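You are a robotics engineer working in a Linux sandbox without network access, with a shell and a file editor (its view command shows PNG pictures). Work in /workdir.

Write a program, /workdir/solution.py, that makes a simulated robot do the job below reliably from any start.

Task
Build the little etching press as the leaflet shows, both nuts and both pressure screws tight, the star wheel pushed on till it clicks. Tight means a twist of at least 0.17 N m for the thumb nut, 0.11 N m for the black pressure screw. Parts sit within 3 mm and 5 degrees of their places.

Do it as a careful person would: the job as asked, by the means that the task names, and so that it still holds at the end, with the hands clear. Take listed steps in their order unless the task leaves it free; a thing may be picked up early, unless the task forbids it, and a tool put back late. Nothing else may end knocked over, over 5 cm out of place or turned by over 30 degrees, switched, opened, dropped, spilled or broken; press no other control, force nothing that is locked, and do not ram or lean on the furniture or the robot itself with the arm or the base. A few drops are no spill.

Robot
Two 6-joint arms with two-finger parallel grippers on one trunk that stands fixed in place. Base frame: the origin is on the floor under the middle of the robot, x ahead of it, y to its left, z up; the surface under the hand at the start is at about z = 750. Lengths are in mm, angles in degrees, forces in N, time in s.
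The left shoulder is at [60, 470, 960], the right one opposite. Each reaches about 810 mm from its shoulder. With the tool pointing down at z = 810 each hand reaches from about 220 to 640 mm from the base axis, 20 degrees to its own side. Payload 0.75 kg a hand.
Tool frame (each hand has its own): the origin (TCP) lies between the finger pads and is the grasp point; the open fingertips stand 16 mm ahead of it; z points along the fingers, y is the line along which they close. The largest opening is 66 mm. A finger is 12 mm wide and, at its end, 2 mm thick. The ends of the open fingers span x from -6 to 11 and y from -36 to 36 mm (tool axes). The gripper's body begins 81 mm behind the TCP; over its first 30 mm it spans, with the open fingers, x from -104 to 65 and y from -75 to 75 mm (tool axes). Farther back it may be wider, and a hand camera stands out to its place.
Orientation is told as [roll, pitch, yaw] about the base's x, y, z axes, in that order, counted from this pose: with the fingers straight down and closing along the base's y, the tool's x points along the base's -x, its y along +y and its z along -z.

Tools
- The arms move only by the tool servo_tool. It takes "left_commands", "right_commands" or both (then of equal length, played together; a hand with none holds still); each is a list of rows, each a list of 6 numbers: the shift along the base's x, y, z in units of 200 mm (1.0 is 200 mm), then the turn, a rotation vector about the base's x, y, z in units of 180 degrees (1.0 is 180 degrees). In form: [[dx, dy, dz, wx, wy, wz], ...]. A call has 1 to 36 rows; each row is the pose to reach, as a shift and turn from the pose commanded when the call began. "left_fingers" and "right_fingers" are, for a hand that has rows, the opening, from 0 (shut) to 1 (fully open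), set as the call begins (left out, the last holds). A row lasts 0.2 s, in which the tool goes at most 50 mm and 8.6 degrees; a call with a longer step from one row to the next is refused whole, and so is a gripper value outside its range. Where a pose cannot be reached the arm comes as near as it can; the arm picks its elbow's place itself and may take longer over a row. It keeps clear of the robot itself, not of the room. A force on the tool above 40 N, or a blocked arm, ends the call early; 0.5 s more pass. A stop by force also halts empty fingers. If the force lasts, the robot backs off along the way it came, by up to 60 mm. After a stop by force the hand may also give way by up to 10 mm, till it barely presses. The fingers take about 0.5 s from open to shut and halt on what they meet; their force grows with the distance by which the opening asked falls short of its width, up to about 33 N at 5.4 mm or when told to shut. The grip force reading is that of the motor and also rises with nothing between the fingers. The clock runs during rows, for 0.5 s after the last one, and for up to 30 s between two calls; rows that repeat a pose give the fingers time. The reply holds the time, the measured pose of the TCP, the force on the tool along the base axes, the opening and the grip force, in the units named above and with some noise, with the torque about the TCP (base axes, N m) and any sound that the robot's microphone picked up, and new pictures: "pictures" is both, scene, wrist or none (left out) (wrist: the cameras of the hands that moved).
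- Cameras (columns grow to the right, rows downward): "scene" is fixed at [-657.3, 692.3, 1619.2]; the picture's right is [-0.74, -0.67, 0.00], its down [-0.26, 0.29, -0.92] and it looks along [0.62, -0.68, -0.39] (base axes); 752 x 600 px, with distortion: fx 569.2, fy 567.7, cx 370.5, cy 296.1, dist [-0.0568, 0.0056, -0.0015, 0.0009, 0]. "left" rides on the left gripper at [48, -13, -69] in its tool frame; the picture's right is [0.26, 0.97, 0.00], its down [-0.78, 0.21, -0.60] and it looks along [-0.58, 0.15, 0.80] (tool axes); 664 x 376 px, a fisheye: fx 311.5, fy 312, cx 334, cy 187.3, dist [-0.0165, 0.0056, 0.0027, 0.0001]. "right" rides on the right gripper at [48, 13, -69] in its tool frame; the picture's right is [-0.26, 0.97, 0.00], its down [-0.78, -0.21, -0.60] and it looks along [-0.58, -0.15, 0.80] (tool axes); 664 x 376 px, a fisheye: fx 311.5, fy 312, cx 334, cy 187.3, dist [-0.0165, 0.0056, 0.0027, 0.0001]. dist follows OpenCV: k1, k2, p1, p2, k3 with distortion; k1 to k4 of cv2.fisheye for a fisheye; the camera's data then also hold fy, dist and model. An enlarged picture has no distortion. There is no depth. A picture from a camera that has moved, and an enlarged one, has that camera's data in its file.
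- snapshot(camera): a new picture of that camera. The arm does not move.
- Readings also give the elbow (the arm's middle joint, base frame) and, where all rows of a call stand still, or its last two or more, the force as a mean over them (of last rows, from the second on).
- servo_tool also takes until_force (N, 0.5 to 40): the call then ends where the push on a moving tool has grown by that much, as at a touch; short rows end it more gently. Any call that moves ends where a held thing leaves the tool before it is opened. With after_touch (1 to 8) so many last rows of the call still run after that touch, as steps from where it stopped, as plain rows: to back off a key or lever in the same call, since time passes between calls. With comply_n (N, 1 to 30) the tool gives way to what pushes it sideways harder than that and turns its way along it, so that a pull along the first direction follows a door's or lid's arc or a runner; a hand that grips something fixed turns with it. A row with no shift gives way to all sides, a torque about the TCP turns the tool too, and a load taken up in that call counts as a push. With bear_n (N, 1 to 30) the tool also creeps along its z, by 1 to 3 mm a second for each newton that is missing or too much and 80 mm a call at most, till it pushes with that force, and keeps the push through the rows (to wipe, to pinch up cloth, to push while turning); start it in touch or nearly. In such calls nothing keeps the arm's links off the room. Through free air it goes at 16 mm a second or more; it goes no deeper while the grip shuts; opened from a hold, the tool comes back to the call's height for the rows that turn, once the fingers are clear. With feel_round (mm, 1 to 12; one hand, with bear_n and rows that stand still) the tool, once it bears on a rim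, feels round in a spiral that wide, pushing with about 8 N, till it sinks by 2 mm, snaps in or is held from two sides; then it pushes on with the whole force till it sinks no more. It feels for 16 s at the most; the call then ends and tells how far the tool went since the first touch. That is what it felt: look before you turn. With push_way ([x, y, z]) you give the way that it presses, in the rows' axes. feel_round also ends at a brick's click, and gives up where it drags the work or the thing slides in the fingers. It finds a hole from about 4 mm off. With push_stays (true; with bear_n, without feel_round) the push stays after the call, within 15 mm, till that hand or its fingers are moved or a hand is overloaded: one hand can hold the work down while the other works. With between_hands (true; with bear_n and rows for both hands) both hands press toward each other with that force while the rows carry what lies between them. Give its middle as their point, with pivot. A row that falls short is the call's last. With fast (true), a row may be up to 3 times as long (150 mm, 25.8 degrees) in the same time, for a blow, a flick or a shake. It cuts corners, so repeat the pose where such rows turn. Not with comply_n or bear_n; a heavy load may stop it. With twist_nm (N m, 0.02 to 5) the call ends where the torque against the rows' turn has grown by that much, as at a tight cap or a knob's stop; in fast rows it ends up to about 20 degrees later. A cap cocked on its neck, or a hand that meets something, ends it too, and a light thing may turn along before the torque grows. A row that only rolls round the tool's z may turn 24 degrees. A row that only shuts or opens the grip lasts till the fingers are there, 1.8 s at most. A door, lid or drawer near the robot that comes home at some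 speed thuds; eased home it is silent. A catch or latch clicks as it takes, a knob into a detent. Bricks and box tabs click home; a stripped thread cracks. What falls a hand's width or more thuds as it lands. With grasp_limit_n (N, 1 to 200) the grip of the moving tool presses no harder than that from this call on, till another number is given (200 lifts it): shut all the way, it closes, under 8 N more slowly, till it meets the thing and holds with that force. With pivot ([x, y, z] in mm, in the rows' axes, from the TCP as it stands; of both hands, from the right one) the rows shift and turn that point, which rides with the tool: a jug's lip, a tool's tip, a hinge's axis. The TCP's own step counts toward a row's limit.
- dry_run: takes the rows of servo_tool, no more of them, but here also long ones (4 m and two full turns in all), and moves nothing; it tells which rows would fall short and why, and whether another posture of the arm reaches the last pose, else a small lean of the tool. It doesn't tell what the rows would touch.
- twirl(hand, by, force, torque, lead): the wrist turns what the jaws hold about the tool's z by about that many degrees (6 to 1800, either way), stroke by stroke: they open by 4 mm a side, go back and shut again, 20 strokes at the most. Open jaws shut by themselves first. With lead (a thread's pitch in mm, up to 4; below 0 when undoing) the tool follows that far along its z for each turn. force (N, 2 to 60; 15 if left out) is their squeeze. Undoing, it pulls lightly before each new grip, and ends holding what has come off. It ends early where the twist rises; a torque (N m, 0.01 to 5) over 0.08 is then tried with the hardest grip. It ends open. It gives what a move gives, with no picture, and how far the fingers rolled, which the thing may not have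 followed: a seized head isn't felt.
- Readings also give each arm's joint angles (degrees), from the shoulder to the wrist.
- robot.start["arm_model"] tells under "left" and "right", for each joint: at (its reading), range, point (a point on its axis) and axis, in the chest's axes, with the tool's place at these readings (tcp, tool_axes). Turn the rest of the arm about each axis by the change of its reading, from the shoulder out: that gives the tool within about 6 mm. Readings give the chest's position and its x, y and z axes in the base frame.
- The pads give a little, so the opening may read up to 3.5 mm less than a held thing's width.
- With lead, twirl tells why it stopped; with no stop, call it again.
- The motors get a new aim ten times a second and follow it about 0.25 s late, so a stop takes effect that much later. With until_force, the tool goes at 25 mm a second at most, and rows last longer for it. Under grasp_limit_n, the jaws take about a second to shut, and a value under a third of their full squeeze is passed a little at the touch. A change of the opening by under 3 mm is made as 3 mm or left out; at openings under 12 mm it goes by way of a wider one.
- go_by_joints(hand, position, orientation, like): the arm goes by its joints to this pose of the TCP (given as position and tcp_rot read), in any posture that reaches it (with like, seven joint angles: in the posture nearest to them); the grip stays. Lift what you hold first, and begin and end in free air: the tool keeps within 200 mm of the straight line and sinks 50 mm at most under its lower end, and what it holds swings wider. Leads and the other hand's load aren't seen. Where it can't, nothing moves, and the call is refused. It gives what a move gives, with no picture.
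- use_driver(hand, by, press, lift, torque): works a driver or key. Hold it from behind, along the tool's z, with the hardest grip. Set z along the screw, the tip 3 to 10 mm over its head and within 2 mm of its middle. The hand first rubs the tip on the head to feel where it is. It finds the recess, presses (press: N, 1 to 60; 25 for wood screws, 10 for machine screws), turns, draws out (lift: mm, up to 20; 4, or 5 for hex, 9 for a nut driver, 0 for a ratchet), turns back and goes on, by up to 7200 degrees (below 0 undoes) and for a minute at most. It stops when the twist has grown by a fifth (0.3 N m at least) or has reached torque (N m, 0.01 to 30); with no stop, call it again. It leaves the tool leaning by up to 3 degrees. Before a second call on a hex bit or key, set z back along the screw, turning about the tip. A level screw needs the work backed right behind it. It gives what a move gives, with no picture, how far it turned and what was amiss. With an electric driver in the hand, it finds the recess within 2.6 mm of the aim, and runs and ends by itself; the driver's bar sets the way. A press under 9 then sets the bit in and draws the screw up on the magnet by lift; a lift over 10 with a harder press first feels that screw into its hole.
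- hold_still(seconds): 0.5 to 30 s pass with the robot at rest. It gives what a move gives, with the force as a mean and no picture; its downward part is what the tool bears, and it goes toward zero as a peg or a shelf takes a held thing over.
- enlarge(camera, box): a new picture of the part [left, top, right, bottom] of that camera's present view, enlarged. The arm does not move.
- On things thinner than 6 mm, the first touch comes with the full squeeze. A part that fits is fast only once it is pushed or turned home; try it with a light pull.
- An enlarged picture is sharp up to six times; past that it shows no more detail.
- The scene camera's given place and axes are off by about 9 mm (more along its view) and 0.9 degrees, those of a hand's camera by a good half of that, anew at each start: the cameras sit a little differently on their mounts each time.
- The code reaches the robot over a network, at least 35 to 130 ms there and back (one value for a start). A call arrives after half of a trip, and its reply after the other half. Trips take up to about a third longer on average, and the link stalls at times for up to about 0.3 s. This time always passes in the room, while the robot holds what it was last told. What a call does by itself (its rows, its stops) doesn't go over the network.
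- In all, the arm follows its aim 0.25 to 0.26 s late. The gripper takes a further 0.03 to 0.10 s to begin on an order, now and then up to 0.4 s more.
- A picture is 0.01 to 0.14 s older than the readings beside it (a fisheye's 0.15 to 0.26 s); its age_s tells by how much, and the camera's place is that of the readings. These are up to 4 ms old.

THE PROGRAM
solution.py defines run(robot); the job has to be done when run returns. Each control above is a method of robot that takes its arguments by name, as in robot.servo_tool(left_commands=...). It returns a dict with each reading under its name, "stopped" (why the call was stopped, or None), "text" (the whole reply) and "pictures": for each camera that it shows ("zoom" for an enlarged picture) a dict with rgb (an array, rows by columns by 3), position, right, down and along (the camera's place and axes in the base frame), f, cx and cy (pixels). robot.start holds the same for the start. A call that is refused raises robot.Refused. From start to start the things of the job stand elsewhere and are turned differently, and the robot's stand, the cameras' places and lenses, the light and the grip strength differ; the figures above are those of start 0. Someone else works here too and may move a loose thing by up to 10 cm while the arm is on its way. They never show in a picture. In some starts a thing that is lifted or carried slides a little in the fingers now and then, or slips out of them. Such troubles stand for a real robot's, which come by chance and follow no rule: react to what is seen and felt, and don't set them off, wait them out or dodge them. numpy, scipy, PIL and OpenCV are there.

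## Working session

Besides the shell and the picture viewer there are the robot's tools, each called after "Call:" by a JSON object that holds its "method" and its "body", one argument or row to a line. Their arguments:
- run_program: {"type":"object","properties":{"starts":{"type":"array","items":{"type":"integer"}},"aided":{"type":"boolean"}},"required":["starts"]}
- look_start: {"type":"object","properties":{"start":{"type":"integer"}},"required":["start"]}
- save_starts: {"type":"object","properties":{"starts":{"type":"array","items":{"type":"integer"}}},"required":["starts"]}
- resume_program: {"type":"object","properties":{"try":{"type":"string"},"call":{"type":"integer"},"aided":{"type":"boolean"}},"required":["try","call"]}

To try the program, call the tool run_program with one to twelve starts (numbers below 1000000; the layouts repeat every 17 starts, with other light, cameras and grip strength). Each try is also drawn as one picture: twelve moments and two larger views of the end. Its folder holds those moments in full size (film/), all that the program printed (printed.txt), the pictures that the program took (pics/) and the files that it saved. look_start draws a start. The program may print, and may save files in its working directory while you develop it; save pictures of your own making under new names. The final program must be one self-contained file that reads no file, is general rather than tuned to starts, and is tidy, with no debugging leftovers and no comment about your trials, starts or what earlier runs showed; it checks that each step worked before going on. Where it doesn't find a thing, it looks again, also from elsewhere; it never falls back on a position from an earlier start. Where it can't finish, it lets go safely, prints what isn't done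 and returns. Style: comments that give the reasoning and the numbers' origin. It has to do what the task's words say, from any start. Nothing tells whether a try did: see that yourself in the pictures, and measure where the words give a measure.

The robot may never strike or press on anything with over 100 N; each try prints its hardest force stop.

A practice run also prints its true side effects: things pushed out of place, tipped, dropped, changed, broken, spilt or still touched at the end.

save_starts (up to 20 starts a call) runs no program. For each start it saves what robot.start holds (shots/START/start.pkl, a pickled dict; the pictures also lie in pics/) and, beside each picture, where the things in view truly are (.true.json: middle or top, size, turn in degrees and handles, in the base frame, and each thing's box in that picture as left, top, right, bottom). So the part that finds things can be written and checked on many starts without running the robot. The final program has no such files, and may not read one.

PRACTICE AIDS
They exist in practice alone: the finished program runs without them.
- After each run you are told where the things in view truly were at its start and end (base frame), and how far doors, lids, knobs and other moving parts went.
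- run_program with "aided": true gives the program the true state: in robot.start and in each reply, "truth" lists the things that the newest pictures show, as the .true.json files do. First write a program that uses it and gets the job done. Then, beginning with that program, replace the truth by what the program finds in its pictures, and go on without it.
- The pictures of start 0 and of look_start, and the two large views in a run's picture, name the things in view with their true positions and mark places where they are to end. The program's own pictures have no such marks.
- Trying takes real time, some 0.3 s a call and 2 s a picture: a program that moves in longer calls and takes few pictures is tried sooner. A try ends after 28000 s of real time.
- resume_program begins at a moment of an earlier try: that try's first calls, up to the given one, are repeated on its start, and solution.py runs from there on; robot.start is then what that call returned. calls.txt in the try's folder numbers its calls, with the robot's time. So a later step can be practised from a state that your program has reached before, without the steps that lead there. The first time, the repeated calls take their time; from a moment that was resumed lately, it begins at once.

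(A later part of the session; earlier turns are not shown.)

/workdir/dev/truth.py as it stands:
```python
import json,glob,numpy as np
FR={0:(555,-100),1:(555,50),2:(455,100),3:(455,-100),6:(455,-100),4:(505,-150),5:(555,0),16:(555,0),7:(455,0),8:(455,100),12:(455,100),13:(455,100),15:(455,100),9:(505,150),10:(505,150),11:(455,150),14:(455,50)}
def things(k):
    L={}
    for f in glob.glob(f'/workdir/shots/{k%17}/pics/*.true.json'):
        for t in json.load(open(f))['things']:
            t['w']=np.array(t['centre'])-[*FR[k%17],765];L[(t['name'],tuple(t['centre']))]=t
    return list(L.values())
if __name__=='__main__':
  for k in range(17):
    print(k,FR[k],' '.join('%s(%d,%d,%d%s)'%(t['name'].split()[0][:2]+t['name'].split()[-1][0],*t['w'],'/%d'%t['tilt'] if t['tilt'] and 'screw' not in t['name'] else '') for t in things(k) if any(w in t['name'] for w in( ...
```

```bash
cd /workdir/src; cat 85* 87* 90*; cat ../dev/devaid.py ../dev/build.py ../dev/n1.py
```

```text
# ---------------------------------------------------------------------------------------------
# Nuts and screws. The arms seldom reach far enough to stand upright over them, so the hand leans
# and swings round the thread's axis, in strokes as long as its joints allow.
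# ---------------------------------------------------------------------------------------------
def longest_stroke(bench, part, shuffle):
    """The arm, and the tool poses of its clockwise stroke in the part's axes, 4 degrees apart. After a
    failure, `shuffle` lets another of the good ones win."""
    site, width, options = bench.site(part), part.kind.widths[0], []
    for arm in bench.arms:
        for grip in pinches([part.kind.rim * Z], Y, np.arange(0, 68, 7.5), 6):
            stroke = turn(Z, -np.arange(0, 720, 4)) @ grip
            tools = part.T @ stroke
            q = arm.joints(tools)
            ok = (strain(q) < 1) & np.r_[True, abs(np.diff(q, axis=0)).max(1) < 12]
            for back, spare in ((0, 0), (0, 14), (BACK, 14)):
                ok[ok] = site.room(arm, tools[ok] @ pose(-back * Z), width + spare) > 0
            ends = np.flatnonzero(~np.r_[False, ok, False])
            k = np.diff(ends).argmax()
            merit = np.diff(ends)[k] * (1 + .3 * min(grip[2, 0], 0)) - angle(grip[:3, 2], -Z) / 15
            if np.diff(ends)[k] > 6:
                options.append((merit * (1 + .3 * np.sin(shuffle * len(options))), arm, stroke[ends[k]:ends[k + 1] - 1]))
    note('strokes', [4 * len(o[2]) for o in options])  # DEV
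    if not options:
        raise Trouble(f'no hand has room to turn the {part.kind.name}')
    return max(options, key=lambda option: option[0])[1:]


def twist(arm, tools, limit):
    """Turns through these poses, a row each. True if the twist rose by limit N m on the way."""
    try:
        arm.trace(tools, rest=0, learn=0, twist_nm=limit)
        return False
    except Trouble as trouble:
        if 'torque' not in str(trouble):
            raise
        return True


def upright(part):
    """Stands the part's estimate straight. Its head is seen best; but as long as the thread has not
    taken, it may lean, and then only its foot is on the axis."""
    point = part.kind.rim * Z * (angle(part.T[:3, 2], Z) < 4)
    part.T = pose(at(part.T, point) - point)
    return part.T


def swing_back(arm, part, stroke):
    """Opens the fingers and takes them back to the beginning of the stroke."""
    arm.set_fingers(part.kind.widths[0] + 14)
    tools = part.T @ stroke
    i = length(tools[:, :3, :3] - arm.tool()[:3, :3]).sum(1).argmin()
    arm.trace(tools[[*range(i - 1, 0, -2), 0]], rest=4)


def screw_down(bench, arm, stroke, part, depth, tight):
    """Runs the part down to about that height, in quick strokes that stop when the twist rises. Two slow
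    strokes then tighten it to 0.3 N m, about where the pads slip, and a third has to feel a fifth more
    than `tight`. Returns with the fingers open round it."""
    width, limits = part.kind.widths[0], []
    grasp(bench, arm, part, stroke[0], width)
    arm.held = part.grip = None
    turned, mark = 0, part.T[2, 3]
    for n in range(150):
        pressed, limit = pose(-2 * Z) @ upright(part), limits.pop(0) if limits else None
        a0 = arm.tool()  # DEV
        if limit:
            stopped = twist(arm, pressed @ turn(Z, -np.arange(1, 23)) @ stroke[0], limit)
        else:
            stopped = twist(arm, pressed @ stroke[2::2], .12)
        note('STR', n, limit, stopped, 'went', int(length(as_step(inv(a0) @ arm.tool())[3:])), 'z', part.T[2, 3], 'off', at(arm.tool(), FINGERTIP - 6 * Z) - at(part.T, part.kind.rim * Z), 'Tz', arm.reply[arm.name + '_wrist_torque'][2], arm.width)  # DEV
        swing_back(arm, part, stroke)
        if not locate(bench, arm, part, 2) or n % 6 == 5 and not (bench.track_frame(arm) and locate(bench, arm, part, 2)):
            raise Trouble(f'the {part.kind.name} cannot be made out')
        height, turned = upright(part)[2, 3], turned + 4 * len(stroke)
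        if stopped and height < depth + 1.5:
            if limit and not limits:
                return
            limits = limits if limit else [.3, .3, 1.2 * tight]
        if height < mark - .8:
            turned, mark = 0, height
        if turned > 1000 + 30 * len(stroke) and not limits:     # near three turns, and no progress
            raise Trouble(f'the {part.kind.name} does not go down its thread')
        shut_at(arm, part.T @ stroke[0], width)
    raise Trouble(f'the {part.kind.name} does not get tight')


def take_stock(bench, arm, part):
    """After trouble on a thread: frees the hand, and looks where the frame and the part are now."""
    if length(at(arm.tool(), FINGERTIP) - part.middle()) < 40:
        let_go(arm, part.kind.widths[0] + 4)
    bench.track_frame(arm, insist=True)
    if not find_again(bench, arm, part):
        part.seated = False
        bench.lose(part)


def fasten(bench, kind, start, depth, tight):
    """Sets a nut or screw on its thread at `start` and screws it down."""
    bushes = [p.T @ pose(5.1 * Z) for p in bench.parts if p.kind is BUSH and kind is SCREW]
    part, arm = install(bench, kind, [start], bushes), None
    for tries in range(7):
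        try:
            if arm and part.seated:
                take_stock(bench, arm, part)
                if tries % 2 == 0 and part.T[2, 3] > start.home[2, 3] - .5:     # the thread does not take: set it on anew
                    part.seated = False
            if not part.seated:
                part = install(bench, kind, [start], bushes, part=part)
            upright(part)
            arm, stroke = longest_stroke(bench, part, tries)
            note('STROKE', arm.name, 4 * len(stroke), 'lean', angle(stroke[0][:3, 2], -Z), 't', arm.reply['t'])  # DEV
            screw_down(bench, arm, stroke, part, depth, tight)
            let_go(arm, kind.widths[0])
            bench.track_frame(arm)
            return
        except Trouble as trouble:
            note('TROUBLE', trouble)  # DEV
    raise Trouble(f'the {kind.name} is not tight')


# ---------------------------------------------------------------------------------------------
# The star wheel. It slides onto its shaft freely, up to a detent 2 mm short of home. Any sideways
# force jams it, and the arm cannot push much over 17 N straight ahead; so it is rocked over the
# detent under a straight push, as one walks a tight knob onto its spindle.
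# ---------------------------------------------------------------------------------------------
def hold_down(bench, arm, site):
    """Presses the frame onto the board, with the shut fingers on the crosshead, if there is room."""
    x, y, spin, lean, roll = np.random.default_rng(0).uniform([-14, -18, -180, 0, -180], [10, 18, 180, 62, 180], (6000, 5)).T
    tools = bench.frame @ pose(np.c_[x, y, 113 + 0 * x]) @ turn(Z, spin) @ turn(Y, lean) @ turn(Z, roll) @ DOWN @ pose(-FINGERTIP)
    costs = (lean / 40) ** 2 + abs(tools[:, 2, 1])
    arm.set_fingers(0, grasp_limit_n=10)
    for up in (6, 30):
        costs += strain(arm.joints(pose(up * Z) @ tools))
        ok = np.isfinite(costs)
        costs[ok] += np.where(site.room(arm, pose(up * Z) @ tools[ok], 14) > 0, 0, np.inf)
    note('hold', np.isfinite(costs).sum(), costs.min(), lean[costs.argmin()])  # DEV
    for i in np.argsort(costs)[:8]:
        if np.isfinite(costs[i]) and travel(arm, site, arm.joints(pose(30 * Z) @ tools[i])):
            arm.glide(pose(8 * Z) @ tools[i])
            for force in (0, 6, 14, 22):
                arm.glide(tools[i], 3, learn=0, push=-force * Z)
            return True
    return False


def firmest(arm, way, most):
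    """The greatest straight push up to `most` N: the arm counts as blocked when it is 80 mm off its aim."""
    here = arm.shoulder @ forward(arm.q)
    return next(f for f in range(most, 0, -1) if length((arm.aims(arm.q[None], -f * way)[0][0] - here)[:3, 3]) < 71 - most / 10)


def rock(arm, goal, way, force, degrees):
    """Pushes the star wheel and swings its hub twice round a cone about the middle of its bore."""
    out, phase = gap(arm, goal, way) - 1, np.linspace(0, 1, 30)
    for share in (.5, 1):
        bring(arm, goal, out, way, rest=1, push=-share * force * way)
    tilts = degrees * np.minimum(1, 6 * np.minimum(phase, 1 - phase))[:, None] * at(turn(Z, 720 * phase), X)
    hubs = pose(out * way) @ goal @ pose(8 * Z) @ step(np.c_[0 * tilts, tilts]) @ pose(-8 * Z)
    arm.trace(hubs @ inv(arm.held.grip), learn=0, push=-force * way)
    note('    rocked', force, degrees, gap(arm, goal, way), arm.heard, arm.width, np.array(arm.reply[arm.name + '_wrist_force']))  # DEV
    bring(arm, goal, gap(arm, goal, way), way)


def slide_on(arm, goal, entry, way):
    """Slides the hub onto the shaft in steps of 3 mm; where it catches, it feels round and then rocks."""
    come_near(arm, goal, entry, way)
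    bring(arm, goal, entry - 4, way)
    halts = 0
    while gap(arm, goal, way) > 2.5:
        out = gap(arm, goal, way)
        bring(arm, goal, out - 3, way, push=-(1 + halts / 2) * way)
        if gap(arm, goal, way) > out - .7:
            halts += 1
            if out < 5:
                return
            if halts > 7:
                raise Trouble('the star wheel does not go onto its shaft')
            if halts in (2, 4):
                feel_round(arm, goal, out - 6, way)
            elif halts > 4:
                rock(arm, goal, way, 5, 2)


def push_on(bench, arm, places, goal, entry):
    """Pushes the star wheel on till it clicks. Past 16 N the frame would slide or tip, so for a harder
    push the other hand holds it down."""
    part, way = arm.held, places.way
    other = bench.arms[arm is bench.arms[0]]
    try:
        slide_on(arm, goal, entry, way)
        inspect(bench, arm)
        if gap(arm, goal, way) > 6:
            raise Trouble('the star wheel has slid in the fingers instead of going on')
    except Trouble:
        bring(arm, goal, entry + 14, way, rest=4)
        raise
    arm.heard, holding = '', False
    for n, degrees in enumerate((2.5, 2.5, 4, 2.5, 4, 4, 6, 6, 8, 8)):
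        try:
            if n == 3:
                holding = hold_down(bench, other, bench.site(also=[(HAND, arm.tool()), (STAR.shape, part.T)]))
            rock(arm, goal, way, firmest(arm, way, 28 if holding else 16), degrees)
            inspect(bench, arm)
        except Trouble as trouble:
            note('TROUBLE', trouble)  # DEV
            bring(arm, goal, gap(arm, goal, way), way)
        part.clicked = 'snap' in arm.heard or 'click' in arm.heard
        if part.clicked:
            break
    part.T, part.seated = arm.tool() @ part.grip, True
    if holding:
        other.glide(other.tool(), learn=0)
        other.glide(pose(30 * Z) @ other.tool(), learn=0)
        park(other, bench.site(also=[(HAND, arm.tool())]))
    let_go(arm, part.width)
    locate(bench, arm, part, 2)
    return True


# ---------------------------------------------------------------------------------------------
# The job, in the leaflet's order. Heights follow from the models: the slots' floor is at 12 and
# their mouth at 105, the V of a block holds a bearing 16 over its foot, and so on upward.
# ---------------------------------------------------------------------------------------------
def seat(x, y, z, entry, R=SAME, slide=0, **details):
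    """Where the hand cannot follow a part to the bottom of its slot, the part may slide the last
    `slide` mm by itself; the less the better. In the slot's very mouth it may also be a little askew,
    which lends the arm a centimetre of reach."""
    home = pose((x, y, z)) @ R
    choices = [(h, 0, 0) for h in np.linspace(slide, 0, int(slide / 2) + 1)]
    if slide > max(entry - 10, 10):
        choices += grid(np.arange(slide, slide - 7, -2), [-3, 0, 3], [-1.2, 0, 1.2])
    h, roll, yaw = np.array(choices, float).T
    poses = pose(np.outer(h, Z) + (x, y, z)) @ turn(X, roll) @ turn(Z, yaw) @ R
    return Places(poses, entry - h, h / 8 + abs(roll) / 4 + abs(yaw), home=home, **details)


BED_HEIGHT = 42.4


def built_in(bench, kind):
    return next(p for p in bench.parts if p.kind is kind and p.seated)


def off_centre(bench, part, height):
    """How far the bed or felt is off the frame's middle, in mm and degrees; its height is given."""
    return misfit(part.kind, pose((0, 0, height - part.T[2, 3])) @ part.T, bench.frame @ pose(height * Z))


def roll_home(bench, bed):
    """Takes the bed near one end, where the posts leave room for the fingers, and moves it to the middle."""
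    home = bench.frame @ pose(BED_HEIGHT * Z) @ turn(Z, 180 * (bed.T[0, 0] < 0))
    grips = pinches(grid([0], [-80, -70, -60, 60, 70, 80], [4.5]), X, FROM_ABOVE, 1.5)
    site, ends = bench.site(bed), Places([bed.T, home], entry=0)
    costs = np.array([rate(bench, arm, site, SAME[None], ends, grips, np.full(len(grips), 58))[0].sum(0)
                      for arm in bench.arms])
    if not np.isfinite(costs.min()):
        raise Trouble('no hand has room to take the bed')
    i, j = np.unravel_index(costs.argmin(), costs.shape)
    arm, before = bench.arms[i], bed.T
    bench.trying = arm, bed.T @ grips[j]
    grasp(bench, arm, bed, grips[j], 58)
    try:
        level = pose((0, 0, bed.T[2, 3] - BED_HEIGHT)) @ home
        for _ in range(2 * (length((level - bed.T)[:3, 3]) > 8)):
            here = arm.tool() @ bed.grip
            bring(arm, here @ step(.7 * as_step(inv(here) @ level)), 0, Z, .5)
        inspect(bench, arm)
        settle(arm, level)
    finally:
        bed.T = arm.tool() @ bed.grip
        for felt in [p for p in bench.parts if p.kind is FELT and p.seated]:
            felt.T = bed.T @ inv(before) @ felt.T
        let_go(arm, 58)
    return arm


def centre_bed(bench, within, arm=None):
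    """The bed rolls freely and has 4 mm of room to each side. This looks whether it is within so many mm
    and degrees of the middle, and rolls it there if not."""
    bed = built_in(bench, BED)
    for _ in range(5):
        try:
            if arm is None:
                arm = bench.nearest_arm(bed.middle())
                view(bench, arm, bed)
            bench.track_frame(arm)
            if find_again(bench, arm, bed):
                note('  bed', *off_centre(bench, bed, BED_HEIGHT))  # DEV
                if np.less(off_centre(bench, bed, BED_HEIGHT), within).all():
                    return
                arm = roll_home(bench, bed)
        except Trouble as trouble:
            note('TROUBLE', trouble)  # DEV
            recover(bench)


def lay_bed(bench):
    """There is no room for fingers at the middle of a centred bed, so it is put down off centre."""
    bed = install(bench, BED, [seat(0, y, BED_HEIGHT, 84, within=(9, 4)) for y in (-58, -46, 46, 58)])
    centre_bed(bench, (1.1, 1.5), min(bench.arms, key=lambda arm: length(arm.tool()[:3, 3] - bed.middle())))
    if off_centre(bench, bed, BED_HEIGHT)[0] > 5:
        raise Trouble('the bed cannot be rolled to the middle')


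def lay_felt(bench):
    """Nothing guides the felt, and laying it may nudge the bed; so both are looked at, and put right."""
    felt = None
    for tries in range(4):
        felt = install(bench, FELT, [seat(0, 0, BED_HEIGHT + 9.5, 75, slide=4, within=(7, 8))], part=felt)
        arm = min(bench.arms, key=lambda arm: length(arm.tool()[:3, 3] - felt.middle()))
        centre_bed(bench, (1.5, 2), arm)
        arm = min(bench.arms, key=lambda arm: length(arm.tool()[:3, 3] - felt.middle()))
        find_again(bench, arm, felt)
        note('  felt', *off_centre(bench, felt, BED_HEIGHT + 8))  # DEV
        if tries == 3 or np.less(off_centre(bench, felt, BED_HEIGHT + 8), (1.6 + .3 * tries, 3)).all():
            return
        felt.seated = False


def fit_star(bench):
    if not install(bench, STAR, [seat(-49.3, 0, 70.2, 20, turn(Y, -90), way=-X)], finish=push_on).clicked:
        raise Trouble('the star wheel is on its shaft, but has not been heard to click')


def check_bed(bench):
    centre_bed(bench, (2, 3))
    bed, felt = built_in(bench, BED), built_in(bench, FELT)
    find_again(bench, min(bench.arms, key=lambda arm: length(arm.tool()[:3, 3] - felt.middle())), felt)
    note('  END', off_centre(bench, bed, BED_HEIGHT), off_centre(bench, felt, BED_HEIGHT + 8))  # DEV
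    for part in (bed, felt):
        if not np.less(off_centre(bench, part, BED_HEIGHT), (3, 5)).all():
            raise Trouble(f'the {part.kind.name} is off the middle')


# Of each pair the far one comes first, as the near one would be in the hand's way. A roller would run
# off the board, so the first guide may change hands in the second one's notches.
STEPS = [('far short block', install, SHORT, [seat(CHEEK, 0, 12, 93, slide=89)]),
         ('near short block', install, SHORT, [seat(-CHEEK, 0, 12, 93, slide=89)]),
         ('lower roller', install, LOWER, [seat(0, 0, 28, 87, ON_SIDE, 40)]),
         ('right guide roller', install, GUIDE, [seat(0, -NOTCH, 35, 13, ON_SIDE, 2)], [pose((0, NOTCH, 35)) @ ON_SIDE]),
         ('left guide roller', install, GUIDE, [seat(0, NOTCH, 35, 13, ON_SIDE, 2)]),
         ('bed', lay_bed),
         ('felt', lay_felt),
         ('long-shafted roller', install, UPPER, [seat(0, 0, 70.4, 44.6, ON_SIDE, 10)]),
         ('far tall block', install, TALL, [seat(CHEEK, 0, 74.7, 30.6, slide=22)]),
         ('near tall block', install, TALL, [seat(-CHEEK, 0, 74.7, 30.6, slide=22)]),
         ('crosshead', install, CROSSHEAD, [seat(0, 0, 105, 21, slide=2)]),
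         ('far thumb nut', fasten, NUT, seat(CHEEK, -STUD, 119.5, 6.5), 113, .17),
         ('near thumb nut', fasten, NUT, seat(-CHEEK, STUD, 119.5, 6.5), 113, .17),
         ('look at the bed', centre_bed, (1.6, 2.5)),
         ('far pressure screw', fasten, SCREW, seat(CHEEK, 0, 108, 5, within=(6, 12)), 101.8, .11),
         ('near pressure screw', fasten, SCREW, seat(-CHEEK, 0, 108, 5, within=(6, 12)), 101.8, .11),
         ('star wheel', fit_star),
         ('last look at bed and felt', check_bed)]


def clear_off(bench):
    """Leaves the hands empty and away from the press."""
    for arm in bench.arms:
        for _ in range(3):
            try:
                if arm.held:        # with no seat to go to, the plan takes it to a free spot of the board
                    put(bench, arm, *line_up(bench, arm, Plan(bench, arm.held, [])))
                park(arm, bench.site())
                break
            except Trouble:
                recover(bench)


def run(robot):
    bench, steps = Bench(robot), list(STEPS)
    import sys; sys.path.insert(0, '/workdir/dev'); import devaid; bench = Bench(devaid.Proxy(robot))  # DEV
    try:
        bench.get_bearings()
        bench.survey()
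        note('SAVED', 0, devaid.save(bench, 's0'), [(p.kind.name, p.middle().astype(int).tolist(), round(float(p.fit.score), 2)) for p in bench.parts])  # DEV
        while steps:
            _, action, *details = steps[0]
            action(bench, *details)
            steps.pop(0)
            note('SAVED', _, len(STEPS) - len(steps), devaid.save(bench, 's%d' % (len(STEPS) - len(steps))), 't', bench.arms[0].reply['t'], bench.arms[1].reply['t'], 'MB', devaid.memory())  # DEV
        print('The press is built.')
    except Trouble as trouble:
        print(f'Stopped, as {trouble}. Not done:', ', '.join(step[0] for step in steps))
    clear_off(bench)
import os,pickle,numpy as np,cv2
from truth import FR
N=[0];LAST={}
def start(): return int(os.getcwd().split('start')[-1].split('_')[0])
class Proxy:
    def __init__(s,r): s.r=r;s.start=r.start;s.Refused=r.Refused;s.n=0
    def __getattr__(s,k):
        f=getattr(s.r,k)
        def g(**a):
            s.n+=1;o=f(**a)
            if o.get('pictures'): LAST['truth']=o.get('truth')
            return o
        return g
def truth(arm,kind,T):
    t=LAST.get('truth')
    if not t: return ''
    if isinstance(t,dict): t=t.get('things',t)
    m=T[:3,:3]@kind.shape.middle+T[:3,3];o=np.array([*FR[start()%17],765])
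    c=[(np.linalg.norm(np.array(x['centre'])-o-m),i) for i,x in enumerate(t) if kind.name in x['name'] and 'centre' in x]
    if not c: return 'TRUE none'
    x=t[min(c)[1]];return 'TRUE %s yaw %s tilt %s'%((np.array(x['centre'])-o).astype(int),x.get('yaw'),x.get('tilt'))
def keep(G,p,shape,T,tag,blockers=()):
    k=460/p.rgb.shape[0];I=cv2.resize(p.rgb,None,fx=k,fy=k,interpolation=cv2.INTER_AREA)
    for u in G['seen_edges'](shape,T,p,blockers)[1]: cv2.circle(I,tuple(np.round(((u+.5)*k-.5)*8).astype(int)),5,(0,255,255),-1,cv2.LINE_AA,3)
    N[0]+=1;cv2.imwrite('k%03d_%s.jpg'%(N[0],tag),I[:,:,::-1]);G['note']('     pic',N[0])
def save(b,name):
    G_KINDS=lambda: b.missing.__func__.__globals__['KINDS']
    r=b.arms[0].robot
    st=dict(n=r.n,frame=b.frame,arms=[{k:v for k,v in vars(a).items() if k not in('robot','reply','lens','held')} for a in b.arms],
        parts=[(p.kind.name,{k:v for k,v in vars(p).items() if k not in('kind','fit')},p.fit.score) for p in b.parts],
        stands=[([k.name for k in G_KINDS() if k.stand is s][0],T) for s,T in b.stands],start={k:v for k,v in r.start.items()},held=[b.parts.index(a.held) if a.held else None for a in b.arms])
    pickle.dump(st,open(name+'.pkl','wb'));return r.n
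def load(G,robot,f):
    st=pickle.load(open(f,'rb'));r=Proxy(robot);now=r.start;r.start=st['start'];b=G['Bench'](r);r.n=st['n'];b.frame=st.get('frame',b.frame)
    class F: pass
    for n,v,s in st['parts']:
        p=G['Part']([k for k in G['KINDS'] if k.name==n][0],None,F());p.fit.score=s;vars(p).update(v);b.parts.append(p)
    for a,v,h in zip(b.arms,st['arms'],st['held']):
        vars(a).update(v);a.reply=now;a.held=None if h is None else b.parts[h]
    b.stands=[([k.stand for k in G['KINDS'] if k.name==s[0]][0],s[1]) for s in st['stands'] if isinstance(s,tuple)]
    return b
def memory():
    import resource
    return resource.getrusage(resource.RUSAGE_SELF).ru_maxrss//1024
import sys,glob,re
final='final' in sys.argv
src=''.join(open(f).read() for f in sorted(glob.glob('/workdir/src/[0-9]*.py')))
if final: src=''.join(l for l in src.splitlines(True) if '# DEV' not in l)
open('/workdir/dev/lib.py','w').write(src)
extra=[a for a in sys.argv[1:] if a.endswith('.py')]
if extra: src+='\n'+open(extra[0]).read()
if 'lib' not in sys.argv: open('/workdir/solution.py','w').write(src)
import pickle,sys,numpy as np
sys.path.insert(0,'/workdir/dev')
import lib,devaid
from lib import *
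np.set_printoptions(precision=1,suppress=True,linewidth=200)
class R:
    Refused=Exception
def load(f):
    r=R();r.start=pickle.load(open(f,'rb'))['start']
    return devaid.load(vars(lib),r,f)
if __name__=='__main__':
    b=load('/workdir/runs/042_start0/s0.pkl');arm=b.arms[1]
    part=[p for p in b.parts if p.kind is SHORT][1]
    arm.q=np.array([ 67.79,60.69,64.35,-60.9,30.1,81.19]);goal=np.array([ 23.53,67.11,30.09,41.89,69.13,-80.29])
    part.T=pose((-165.43,173.44,21.2))@turn(Z,30-90)@pose(-SHORT.shape.middle);part.grip=inv(arm.tool())@part.T;arm.held=part;arm.opening=18.8
    site=b.site(part)
    print([ (c,w[-1]) for c,w in ways_up(arm,site,arm.q)]);print([ (c,w[-1]) for c,w in ways_up(arm,site,goal)])
    q=arm.q
    line = np.vstack([q, arm.joints(pose(np.outer(np.arange(10, 131, 10), Z)) @ arm.tool(q))]);print(line)
    print(site.leeway(arm,line,False,-np.inf),site.leeway(arm,line,True,-np.inf))
    u=ways_up(arm,site,arm.q);d=ways_up(arm,site,goal)
    for i,a in u[-3:]:
        for j,c in d[-3:]:
            print(i,j,site.leeway(arm,between(a[-1],c[-1],1.2),True,-np.inf).min())
```

```bash
cd /workdir/dev; python build.py; cat n2.py truth.py ed.py km.py; ls ../runs/042_start3 | head -30; ls ../runs/042_start3/pics | wc -l; du -sh ../runs; df -h /workdir | tail -1
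```

```text
import sys,json,glob,re,time;sys.path.insert(0,'/workdir/dev')
from n1 import *
def cases(run,want,state='s0'):
    d=f'/workdir/runs/{run}';b=load(f'{d}/{state}.pkl');L=open(d+'/notes.txt').read().split('\n');out=[]
    files=sorted(glob.glob(d+'/pics/*_zoom.png'),key=lambda f:int(f.split('/')[-1].split('_')[0]))
    files=[f for f in files if int(f.split('/')[-1].split('_')[0])>150][:70]
    small=np.array([cv2.resize(cv2.imread(f),(16,16),interpolation=cv2.INTER_AREA) for f in files],float)
    arm=None
    for i,l in enumerate(L):
        m=re.search(r'take (left|right) ',l)
        if m: arm=b.arms[m[1]=='right']
        m=re.search(r'pic (\d+)',l)
        if m and int(m[1]) in want:
            k=cv2.resize(cv2.imread(glob.glob(f'{d}/k{int(m[1]):03d}_*')[0]),(16,16),interpolation=cv2.INTER_AREA)
            f=files[abs(small-k).mean((1,2,3)).argmin()]
            data=json.load(open(f[:-3]+'json'));data['rgb']=cv2.imread(f)[...,::-1]
            held='inspect' in L[i-1];arm.width=17.4 if held else 28.8
            t=re.search(r'TRUE \[(.*?)\] yaw (\S+) tilt (\S+)',L[i-1])
            out.append((int(m[1]),held,arm,arm.picture(data),np.array(t[1].split(),float)+.4,float(t[2]),L[i-1]))
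    return out
if __name__=='__main__':
  np.set_printoptions(precision=2);rng=np.random.default_rng(0)
  for run,want in (('042_start3',range(1,11)),('042_start9',range(1,10))):
    for n,held,arm,p,c,yaw,l in cases(run,want):
        T0=pose(c)@turn(Z,yaw-90)@pose(-SHORT.shape.middle);t=time.time()
        F=[Fit(SHORT.shape,T0@step(rng.normal(size=6)*[.7,.7,.7,1,1,1]),[p],[2,2,2,2,2,3],s) for s in (.5,1,2)*14]
        S=np.array([f.score for f in F]);best=F[S.argmax()]
        print(run,n,held,p.rgb.shape,'%.0fms'%((time.time()-t)*1000/42),'best %.2f'%best.score,'share',(S>best.score-.02).reshape(-1,3).mean(0),as_step(inv(T0)@best.T),re.search(r'block (.*?)(moved|slid)',l)[1])
        pickle.dump((p,best.T),open(f'/tmp/case_{run}_{n}.pkl','wb'))
import json,glob,numpy as np
FR={0:(555,-100),1:(555,50),2:(455,100),3:(455,-100),6:(455,-100),4:(505,-150),5:(555,0),16:(555,0),7:(455,0),8:(455,100),12:(455,100),13:(455,100),15:(455,100),9:(505,150),10:(505,150),11:(455,150),14:(455,50)}
def things(k):
    L={}
    for f in glob.glob(f'/workdir/shots/{k%17}/pics/*.true.json'):
        for t in json.load(open(f))['things']:
            t['w']=np.array(t['centre'])-[*FR[k%17],765];L[(t['name'],tuple(t['centre']))]=t
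    return list(L.values())
if __name__=='__main__':
  for k in range(17):
    print(k,FR[k],' '.join('%s(%d,%d,%d%s)'%(t['name'].split()[0][:2]+t['name'].split()[-1][0],*t['w'],'/%d'%t['tilt'] if t['tilt'] and 'screw' not in t['name'] else '') for t in things(k) if any(w in t['name'] for w in('block','nut','screw','star'))))
def sub(p,a,b):
    p='/workdir/src/'+p;s=open(p).read();assert a in s,(p,a);open(p,'w').write(s.replace(a,b))
def cut(p,a,b,new):
    p='/workdir/src/'+p;s=open(p).read();i=s.index(a);j=s.index(b,i) if b else len(s);open(p,'w').write(s[:i]+new+s[j:])
import sys,glob,cv2
from mos import mosaic
d=sys.argv[1];F=[glob.glob(f'/workdir/runs/{d}/k{int(n):03d}_*')[0] for n in sys.argv[2:]]
mosaic([cv2.resize(i,(int(460*i.shape[1]/i.shape[0]),460)) if i.shape[1]<=470 else cv2.resize(i,(460,int(460*i.shape[0]/i.shape[1]))) for i in [cv2.imread(f)[::-1,::-1,::-1] for f in F]],min(len(F),3),labels=[f.split('/')[-1] for f in F])
calls.txt
film
film.png
k001_locate.jpg
k002_locate.jpg
k003_inspect.jpg
k004_inspect.jpg
k005_inspect.jpg
k006_locate.jpg
k007_locate.jpg
k008_locate.jpg
k009_inspect.jpg
k010_inspect.jpg
k011_track.jpg
k012_inspect.jpg
k013_track.jpg
k014_inspect.jpg
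k015_track.jpg
k016_inspect.jpg
k017_track.jpg
k018_inspect.jpg
k019_track.jpg
k020_inspect.jpg
k021_track.jpg
k022_inspect.jpg
k023_track.jpg
k024_inspect.jpg
k025_track.jpg
k026_inspect.jpg
k027_track.jpg
292
3.2G	../runs
/dev/vda        252G  4.9G   77G   6% /
```

```bash
cd /workdir/runs; grep -v "pic \|ODD\|identify\|adopt\|    in " 042_start7/notes.txt | cut -c1-230 | sed -n 20,140p
```

```text
73| plan short bearing block [-103.65   78.6     0.74] take [0.84 2.18] finish [2.67 2.83] direct [ 9.52 19.31] best [ 9.52 11.84]
73| plan short bearing block [ -3.45 241.54   1.87] take [ 0. inf] finish [2.67 2.83] direct [5.27  inf] best [5.27  inf]
73| take left short bearing block lean 22.64 t 172.6
74|   locate short bearing block [0.85, 0.83] 0.83 511 moved [ 0.37  0.13 -0.07  0.68 -0.1  -0.06] at [ -3.38 241.9    1.8 ] TRUE [ -3 241   1] yaw -20.0 tilt 0
74|   near 20 [-0.12  0.2  -0.21  0.08 -0.07 -0.17]
74|   locate short bearing block [0.85, 0.85] 0.81 493 moved [-0.01 -0.08  0.13 -0.58 -0.    0.01] at [ -3.35 241.89   1.93] TRUE [ -3 241   1] yaw -20.0 tilt 0
74|   near 7 [-0.82  0.17  2.98 -0.23  0.15  0.1 ]
74|   at [ 0.02 -0.44  0.95 -0.18  0.24  0.07]
74|   shut 17.3 18.8 30.9 [ 0.34 -1.19  0.66  0.02  0.25  0.07]
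74|   inspect short bearing block 2 0.84 428 slid [-0.13 -1.21 -0.08 -1.57  0.01 -0.88] w 17.3 at [ -4.7  240.73  26.21] TRUE [ -4 240  26] yaw -20.0 tilt 0
74| put [5.0] True [39.    0.   50.43] lean 22.8
74|   inspect short bearing block 2 0.84 433 slid [-0.23 -0.01  0.96  0.15  0.08  0.11] w 17.3 at [ 41.33  -1.72 130.69] TRUE [ 42  -2 130] yaw 90.0 tilt 2
74|   track [0.78, 0.78] 757 [ 0.    0.18 -0.21 -0.04 -0.06 -0.41] TRUE none
74|   inspect short bearing block 2 0.79 386 slid [-0.12  0.02  0.09  0.    0.12 -0.02] w 17.3 at [38.77 -0.06 56.46] TRUE [39 -1 56] yaw 90.0 tilt 1
74|   track [0.81, 0.81] 724 [-0.52 -0.12 -0.08 -0.12 -0.01 -0.25] TRUE none
75|   locate short bearing block [0.81, 0.8] 0.72 481 moved [-0.13 -0.05 -0.02 -0.01  0.06 -0.07] at [38.61 -0.24 17.83] TRUE [39  0 17] yaw 90.0 tilt 0
75|   seated 0.14 0.09
75| SAVED far short block 1 223 t 299.8 259.6 MB 231
75| plan short bearing block [-103.65   78.6     0.74] take [0.84 2.18] finish [3.09 2.41] direct [5.42 7.99] best [5.42 7.99]
75| take left short bearing block lean 22.63 t 299.8
76|   locate short bearing block [0.84, 0.84] 0.81 614 moved [ 0.17  0.    0.8  -0.06  0.09 -0.01] at [-103.5    78.7     1.54] TRUE [-104   79    1] yaw 121.0 tilt 0
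76|   near 20 [ 0.34 -0.23  0.26  0.03  0.1  -0.38]
76|   locate short bearing block [0.81, 0.81] 0.64 589 moved [ 0.26  0.19 -0.26 -0.01 -0.03  0.01] at [-103.38   79.      1.28] TRUE [-104   79    1] yaw 121.0 tilt 0
76|   near 7 [-0.39  0.22  0.2   0.03  0.13 -0.43]
76|   at [-0.41 -0.42  0.64  0.3   0.   -0.01]
76|   shut 17.3 18.8 30.5 [-0.59 -0.13  0.68  0.08 -0.04  0.46]
76|   inspect short bearing block 2 0.87 330 slid [-0.44  0.03 -0.46 -0.16  0.05  0.34] w 17.3 at [-103.17   78.96   26.22] TRUE [-104   79   26] yaw 120.0 tilt 0
76| put [5.1] True [-39.51   0.05  50.43] lean 22.59
76|   inspect short bearing block 2 0.86 332 slid [ 0.02 -0.    0.01  0.04 -0.   -0.02] w 17.3 at [-37.76   1.99 128.41] TRUE [-38   2 128] yaw 90.0 tilt 0
76|   track [0.81, 0.81] 648 [-0.08  0.14 -0.04  0.07  0.04 -0.12] TRUE none
76|   inspect short bearing block 2 0.9 116 slid [ 0.23  0.   -0.4   0.04  0.    0.01] w 17.3 at [-38.35   0.07  58.09] TRUE [-39   0  57] yaw 90.0 tilt 0
77|   track [0.79, 0.79] 623 [ 0.05  0.24  0.2   0.02  0.04 -0.09] TRUE none
77|   locate short bearing block [0.85, 0.85] 0.82 304 moved [ 0.39  0.84  1.15  0.28 -0.36 -0.46] at [-38.6    1.11  19.  ] TRUE [-39   0  17] yaw 90.0 tilt 0
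77|   seated 1.45 0.64
77| SAVED near short block 2 249 t 341.2 259.6 MB 231
77| plan lower roller [-70.42 200.47  17.06] take [ 0. inf] finish [3.19 3.94] direct [3.19  inf] best [3.19  inf]
77| take left lower roller lean 0.14 t 341.2
77|   locate lower roller [0.79, 0.79] 0.75 386 moved [-0.05  0.07  0.11 -0.12  0.06  0.  ] at [-70.31 200.55  17.11] TRUE [-70 200  17] yaw -90.0 tilt 90
77|   near 20 [-0.99  0.19 -0.72  0.22 -0.14  0.03]
77|   locate lower roller [0.78, 0.78] 0.61 287 moved [ 0.   -0.09 -0.03 -0.06 -0.1   0.  ] at [-70.34 200.46  17.1 ] TRUE [-70 200  17] yaw -90.0 tilt 90
77|   near 7 [ 0.91 -0.3   0.67 -0.03 -0.06  0.36]
77|   at [ 1.03  1.18  0.57 -0.31  0.33 -0.19]
77|   shut 29.5 30.0 30.9 [ 1.03 -0.14  0.63 -0.12  0.15 -0.31]
77|   inspect lower roller 2 0.75 281 slid [-0.32 -0.01  0.13 -0.   -0.23  0.15] w 29.5 at [-71.77 202.33  38.58] TRUE [-72 202  38] yaw -90.0 tilt 89
77| put [2.9] True [ 0.05  0.24 50.  ] lean 15.12
77|   inspect lower roller 2 0.85 278 slid [ 0.03 -0.01 -0.08  0.01 -0.01 -0.03] w 29.5 at [  0.16   0.43 127.06] TRUE [  0   0 127] yaw 90.0 tilt 90
77|   track [0.76, 0.76] 372 [ 0.02  0.03 -0.25 -0.04 -0.01 -0.29] TRUE none
78|   inspect lower roller 2 0.86 130 slid [-0.1  -0.04 -0.21  0.    0.42 -0.19] w 29.5 at [ 1.84  0.08 52.85] TRUE [ 2  0 52] yaw 90.0 tilt 90
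78|   track [0.78, 0.78] 653 [-0.03  0.08 -0.08  0.01 -0.04 -0.19] TRUE none
78|   locate lower roller [0.83, 0.83] 0.69 195 moved [ 0.02  0.11  0.01  0.08  0.39 -0.  ] at [-0.04 -0.03 28.01] TRUE [ 0  0 27] yaw 90.0 tilt 90
78|   seated 0.11 0.4
78| SAVED lower roller 3 280 t 388.4 259.6 MB 231
78| plan guide roller [-75.5  290.66   9.95] take [ 0. inf] finish [ inf 0.17] direct [inf inf] best [10.46   inf]
79| plan guide roller [-75.61 355.65  10.08] take [ 0. inf] finish [ inf 0.17] direct [inf inf] best [10.46   inf]
79| take left guide roller lean 0.09 t 388.4
79|   locate guide roller [0.79, 0.79] 0.69 228 moved [-0.11 -0.03  0.11 -0.13  0.44 -0.  ] at [-75.5  355.62  10.19] TRUE [-75 355  10] yaw -90.0 tilt 90
79|   near 20 [ 0.22 -0.72 -0.37 -0.13 -0.08 -0.01]
79|   locate guide roller [0.81, 0.81] 0.77 223 moved [-0.01  0.1   0.13 -0.   -0.09 -0.  ] at [-75.37 355.71  10.2 ] TRUE [-75 355  10] yaw -90.0 tilt 90
79|   near 7 [-0.34 -0.49 -0.78  0.25 -0.07 -0.13]
79|   at [ 0.63  0.1   1.15 -0.4   0.17  0.18]
79|   shut 14.8 16.0 31.3 [ 0.98 -0.25  1.12 -0.3   0.27  0.19]
79|   inspect guide roller 2 0.75 158 slid [ 0.3  -0.07 -0.24  0.   -0.2  -0.25] w 14.8 at [-76.86 355.05  36.54] TRUE [-76 354  36] yaw -90.0 tilt 90
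79| put [inf, 10.5] False [-116.  110.    3.] lean 0.56
79|   inspect guide roller 2 0.7 161 slid [-0.05  0.04  0.52 -0.   -0.41  0.2 ] w 14.8 at [-116.51  107.63   29.12] TRUE [-116  107   29] yaw 0.0 tilt 90
79|   inspect guide roller 2 0.78 160 slid [ 0.02 -0.01 -0.07 -0.    0.13  0.05] w 14.8 at [-114.36  110.07    3.94] TRUE [-114  110    4] yaw 0.0 tilt 90
79|   locate guide roller [0.49, 0.83] 0.76 224 moved [-0.84 -1.53  0.04 -0.2   0.28  0.  ] at [-114.47  110.04    3.84] TRUE [-114  110    3] yaw 0.0 tilt 90
79| plan guide roller [-114.47  110.04    3.84] take [0.   0.14] finish [ inf 0.17] direct [ inf 0.46] best [ inf 0.46]
79| take right guide roller lean 22.22 t 259.6
80|   locate guide roller [0.78, 0.78] 0.53 208 moved [ 0.1  -0.93 -0.15  0.01 -0.12  0.  ] at [-113.54  109.9     3.75] TRUE [-114  110    3] yaw 0.0 tilt 90
80|   near 20 [-0.06  1.06 -0.8  -0.34  0.11  0.04]
80|   locate guide roller [0.81, 0.81] 0.55 212 moved [-0.09  0.03  0.12 -0.04  0.01  0.  ] at [-113.57  110.02    3.84] TRUE [-114  110    3] yaw 0.0 tilt 90
80|   near 7 [-0.98 -1.3  -0.97  0.2  -0.2   0.17]
80|   at [ 0.33  0.71  0.23  0.14 -0.1   0.08]
80|   shut 14.8 16.0 30.9 [ 2.19  1.59  0.95 -0.24  0.52  0.08]
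80|   inspect guide roller 2 0.71 173 slid [ 1.38  1.35  1.59 -0.24 -0.19  0.58] w 14.8 at [-113.27  110.14   22.37] TRUE [-113  110   22] yaw -1.0 tilt 89
80| put [0.3] True [ -0.27 -71.92  35.  ] lean 27.41
80| no way [ 59.98  69.09  37.86  14.24  55.34 141.71] [  47.73   44.63   78.45  -14.17   32.26 -120.67]
80| TROUBLE there is no way to bring the guide roller
80| put [0.8] True [ -0.27 -71.92  35.  ] lean 37.25
80| no way [ 59.99  68.98  37.95  14.21  55.22 141.73] [31.61 66.58 40.25 37.96 82.6  14.49]
80| TROUBLE there is no way to bring the guide roller
81| put [2.8] True [ -0.27 -71.92  35.  ] lean 27.41
81| no way [ 60.    68.96  37.88  14.26  55.23 141.73] [  47.73   44.63   78.45  -14.17   32.26 -120.67]
81| TROUBLE there is no way to bring the guide roller
81| put [3.3] True [ -0.27 -71.92  35.  ] lean 37.25
81| no way [ 59.98  69.02  37.66  14.28  55.41 141.65] [31.61 66.58 40.25 37.96 82.6  14.49]
81| TROUBLE there is no way to bring the guide roller
81| put [4.7] True [ -0.27 -71.92  35.  ] lean 49.47
81| no way [ 60.02  68.9   37.8   14.25  55.24 141.69] [ 39.46  42.13  95.96 112.69  16.17 120.41]
81| TROUBLE there is no way to bring the guide roller
81| put [5.8] True [ -0.27 -71.92  35.  ] lean 37.25
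81| no way [ 60.02  68.92  37.66  14.23  55.36 141.73] [31.61 66.58 40.25 37.96 82.6  14.49]
81| TROUBLE there is no way to bring the guide roller
82| put [5.9] True [ -0.27 -71.92  35.  ] lean 27.41
82| no way [ 60.02  68.82  37.78  14.31  55.25 141.67] [  47.73   44.63   78.45  -14.17   32.26 -120.67]
82| TROUBLE there is no way to bring the guide roller
82| put [7.9] True [ -0.27 -71.92  35.  ] lean 49.47
82|   inspect guide roller 2 0.77 170 slid [-0.28 -0.   -0.45 -0.05  1.02  0.12] w 14.8 at [  1.02 -76.31  61.95] TRUE [  1 -76  61] yaw -91.0 tilt 90
82|   track [0.79, 0.79] 471 [ 0.13 -0.29  0.16 -0.02 -0.07 -0.06] TRUE [ 0  0 60] yaw -90.0 tilt 0
82|   inspect guide roller 2 0.81 144 slid [ 0.   -0.04  0.09  0.   -0.11 -0.01] w 14.8 at [  0.76 -71.78  36.32] TRUE [  0 -72  36] yaw -90.0 tilt 89
82|   track [0.74, 0.74] 512 [ 0.25 -0.19 -0.28 -0.06 -0.05 -0.06] TRUE [ 0  0 60] yaw -90.0 tilt 0
82|   locate guide roller [0.86, 0.86] 0.73 181 moved [ 0.26  0.1   0.55 -0.45  0.3  -0.  ] at [  0.72 -71.94  34.89] TRUE [  1 -72  34] yaw -89.0 tilt 90
83|   seated 0.62 0.54
83| SAVED right guide roller 4 338 t 432.6 480.1 MB 231
83| plan guide roller [-75.5  290.66   9.95] take [ 0. inf] finish [0.17  inf] direct [0.17  inf] best [0.17  inf]
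83| take left guide roller lean 0.17 t 432.6
83|   locate guide roller [0.8, 0.8] 0.7 226 moved [-0.05 -0.03  0.01 -0.23  0.64 -0.  ] at [-75.49 290.63  10.01] TRUE [-75 290  10] yaw -90.0 tilt 90
83|   near 20 [-0.87 -0.01  0.74 -0.05 -0.27  0.23]
83|   locate guide roller [0.78, 0.78] 0.74 224 moved [-0.19  0.02  0.1  -0.01  0.04 -0.  ] at [-75.38 290.65  10.2 ] TRUE [-75 290  10] yaw -90.0 tilt 90
83|   near 7 [ 0.22  0.31 -0.28 -0.12  0.3   0.22]
83|   at [-0.03 -1.21  0.48  0.16 -0.15  0.16]
83|   shut 14.8 16.0 31.7 [ 0.1  -0.99  1.02  0.05 -0.15  0.15]
83|   inspect guide roller 2 0.72 151 slid [ 0.09 -0.8  -0.99  0.    0.14 -0.37] w 14.8 at [-76.01 289.65  36.93] TRUE [-76 289  36] yaw -90.0 tilt 90
83| put [0.0] True [ 0.33 71.81 35.  ] lean 0.3
83|   inspect guide roller 2 0.79 151 slid [-0.02 -0.08  1.11  0.    0.21  0.03] w 14.8 at [ 1.35 71.58 62.04] TRUE [ 1 71 62] yaw -90.0 tilt 91
83|   track [0.78, 0.78] 209 [ 0.22  0.44 -0.26 -0.04  0.08 -0.11] TRUE [ 0  0 60] yaw -90.0 tilt 0
83|   inspect guide roller 2 0.84 143 slid [ 0.07 -0.04 -0.2   0.    0.2   0.02] w 14.8 at [-0.92 72.52 35.61] TRUE [-1 72 35] yaw -90.0 tilt 90
83|   track [0.75, 0.75] 267 [-0.12  0.41 -0.21 -0.04  0.09 -0.16] TRUE [ 0  0 60] yaw -90.0 tilt 0
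83|   locate guide roller [0.74, 0.88] 0.83 213 moved [-0.03  0.22 -1.12  0.15  0.33 -0.  ] at [-1.03 72.63 35.03] TRUE [-1 72 34] yaw -90.0 tilt 90
83|   seated 1.14 0.36
83| SAVED left guide roller 5 366 t 522.5 488.8 MB 231
```

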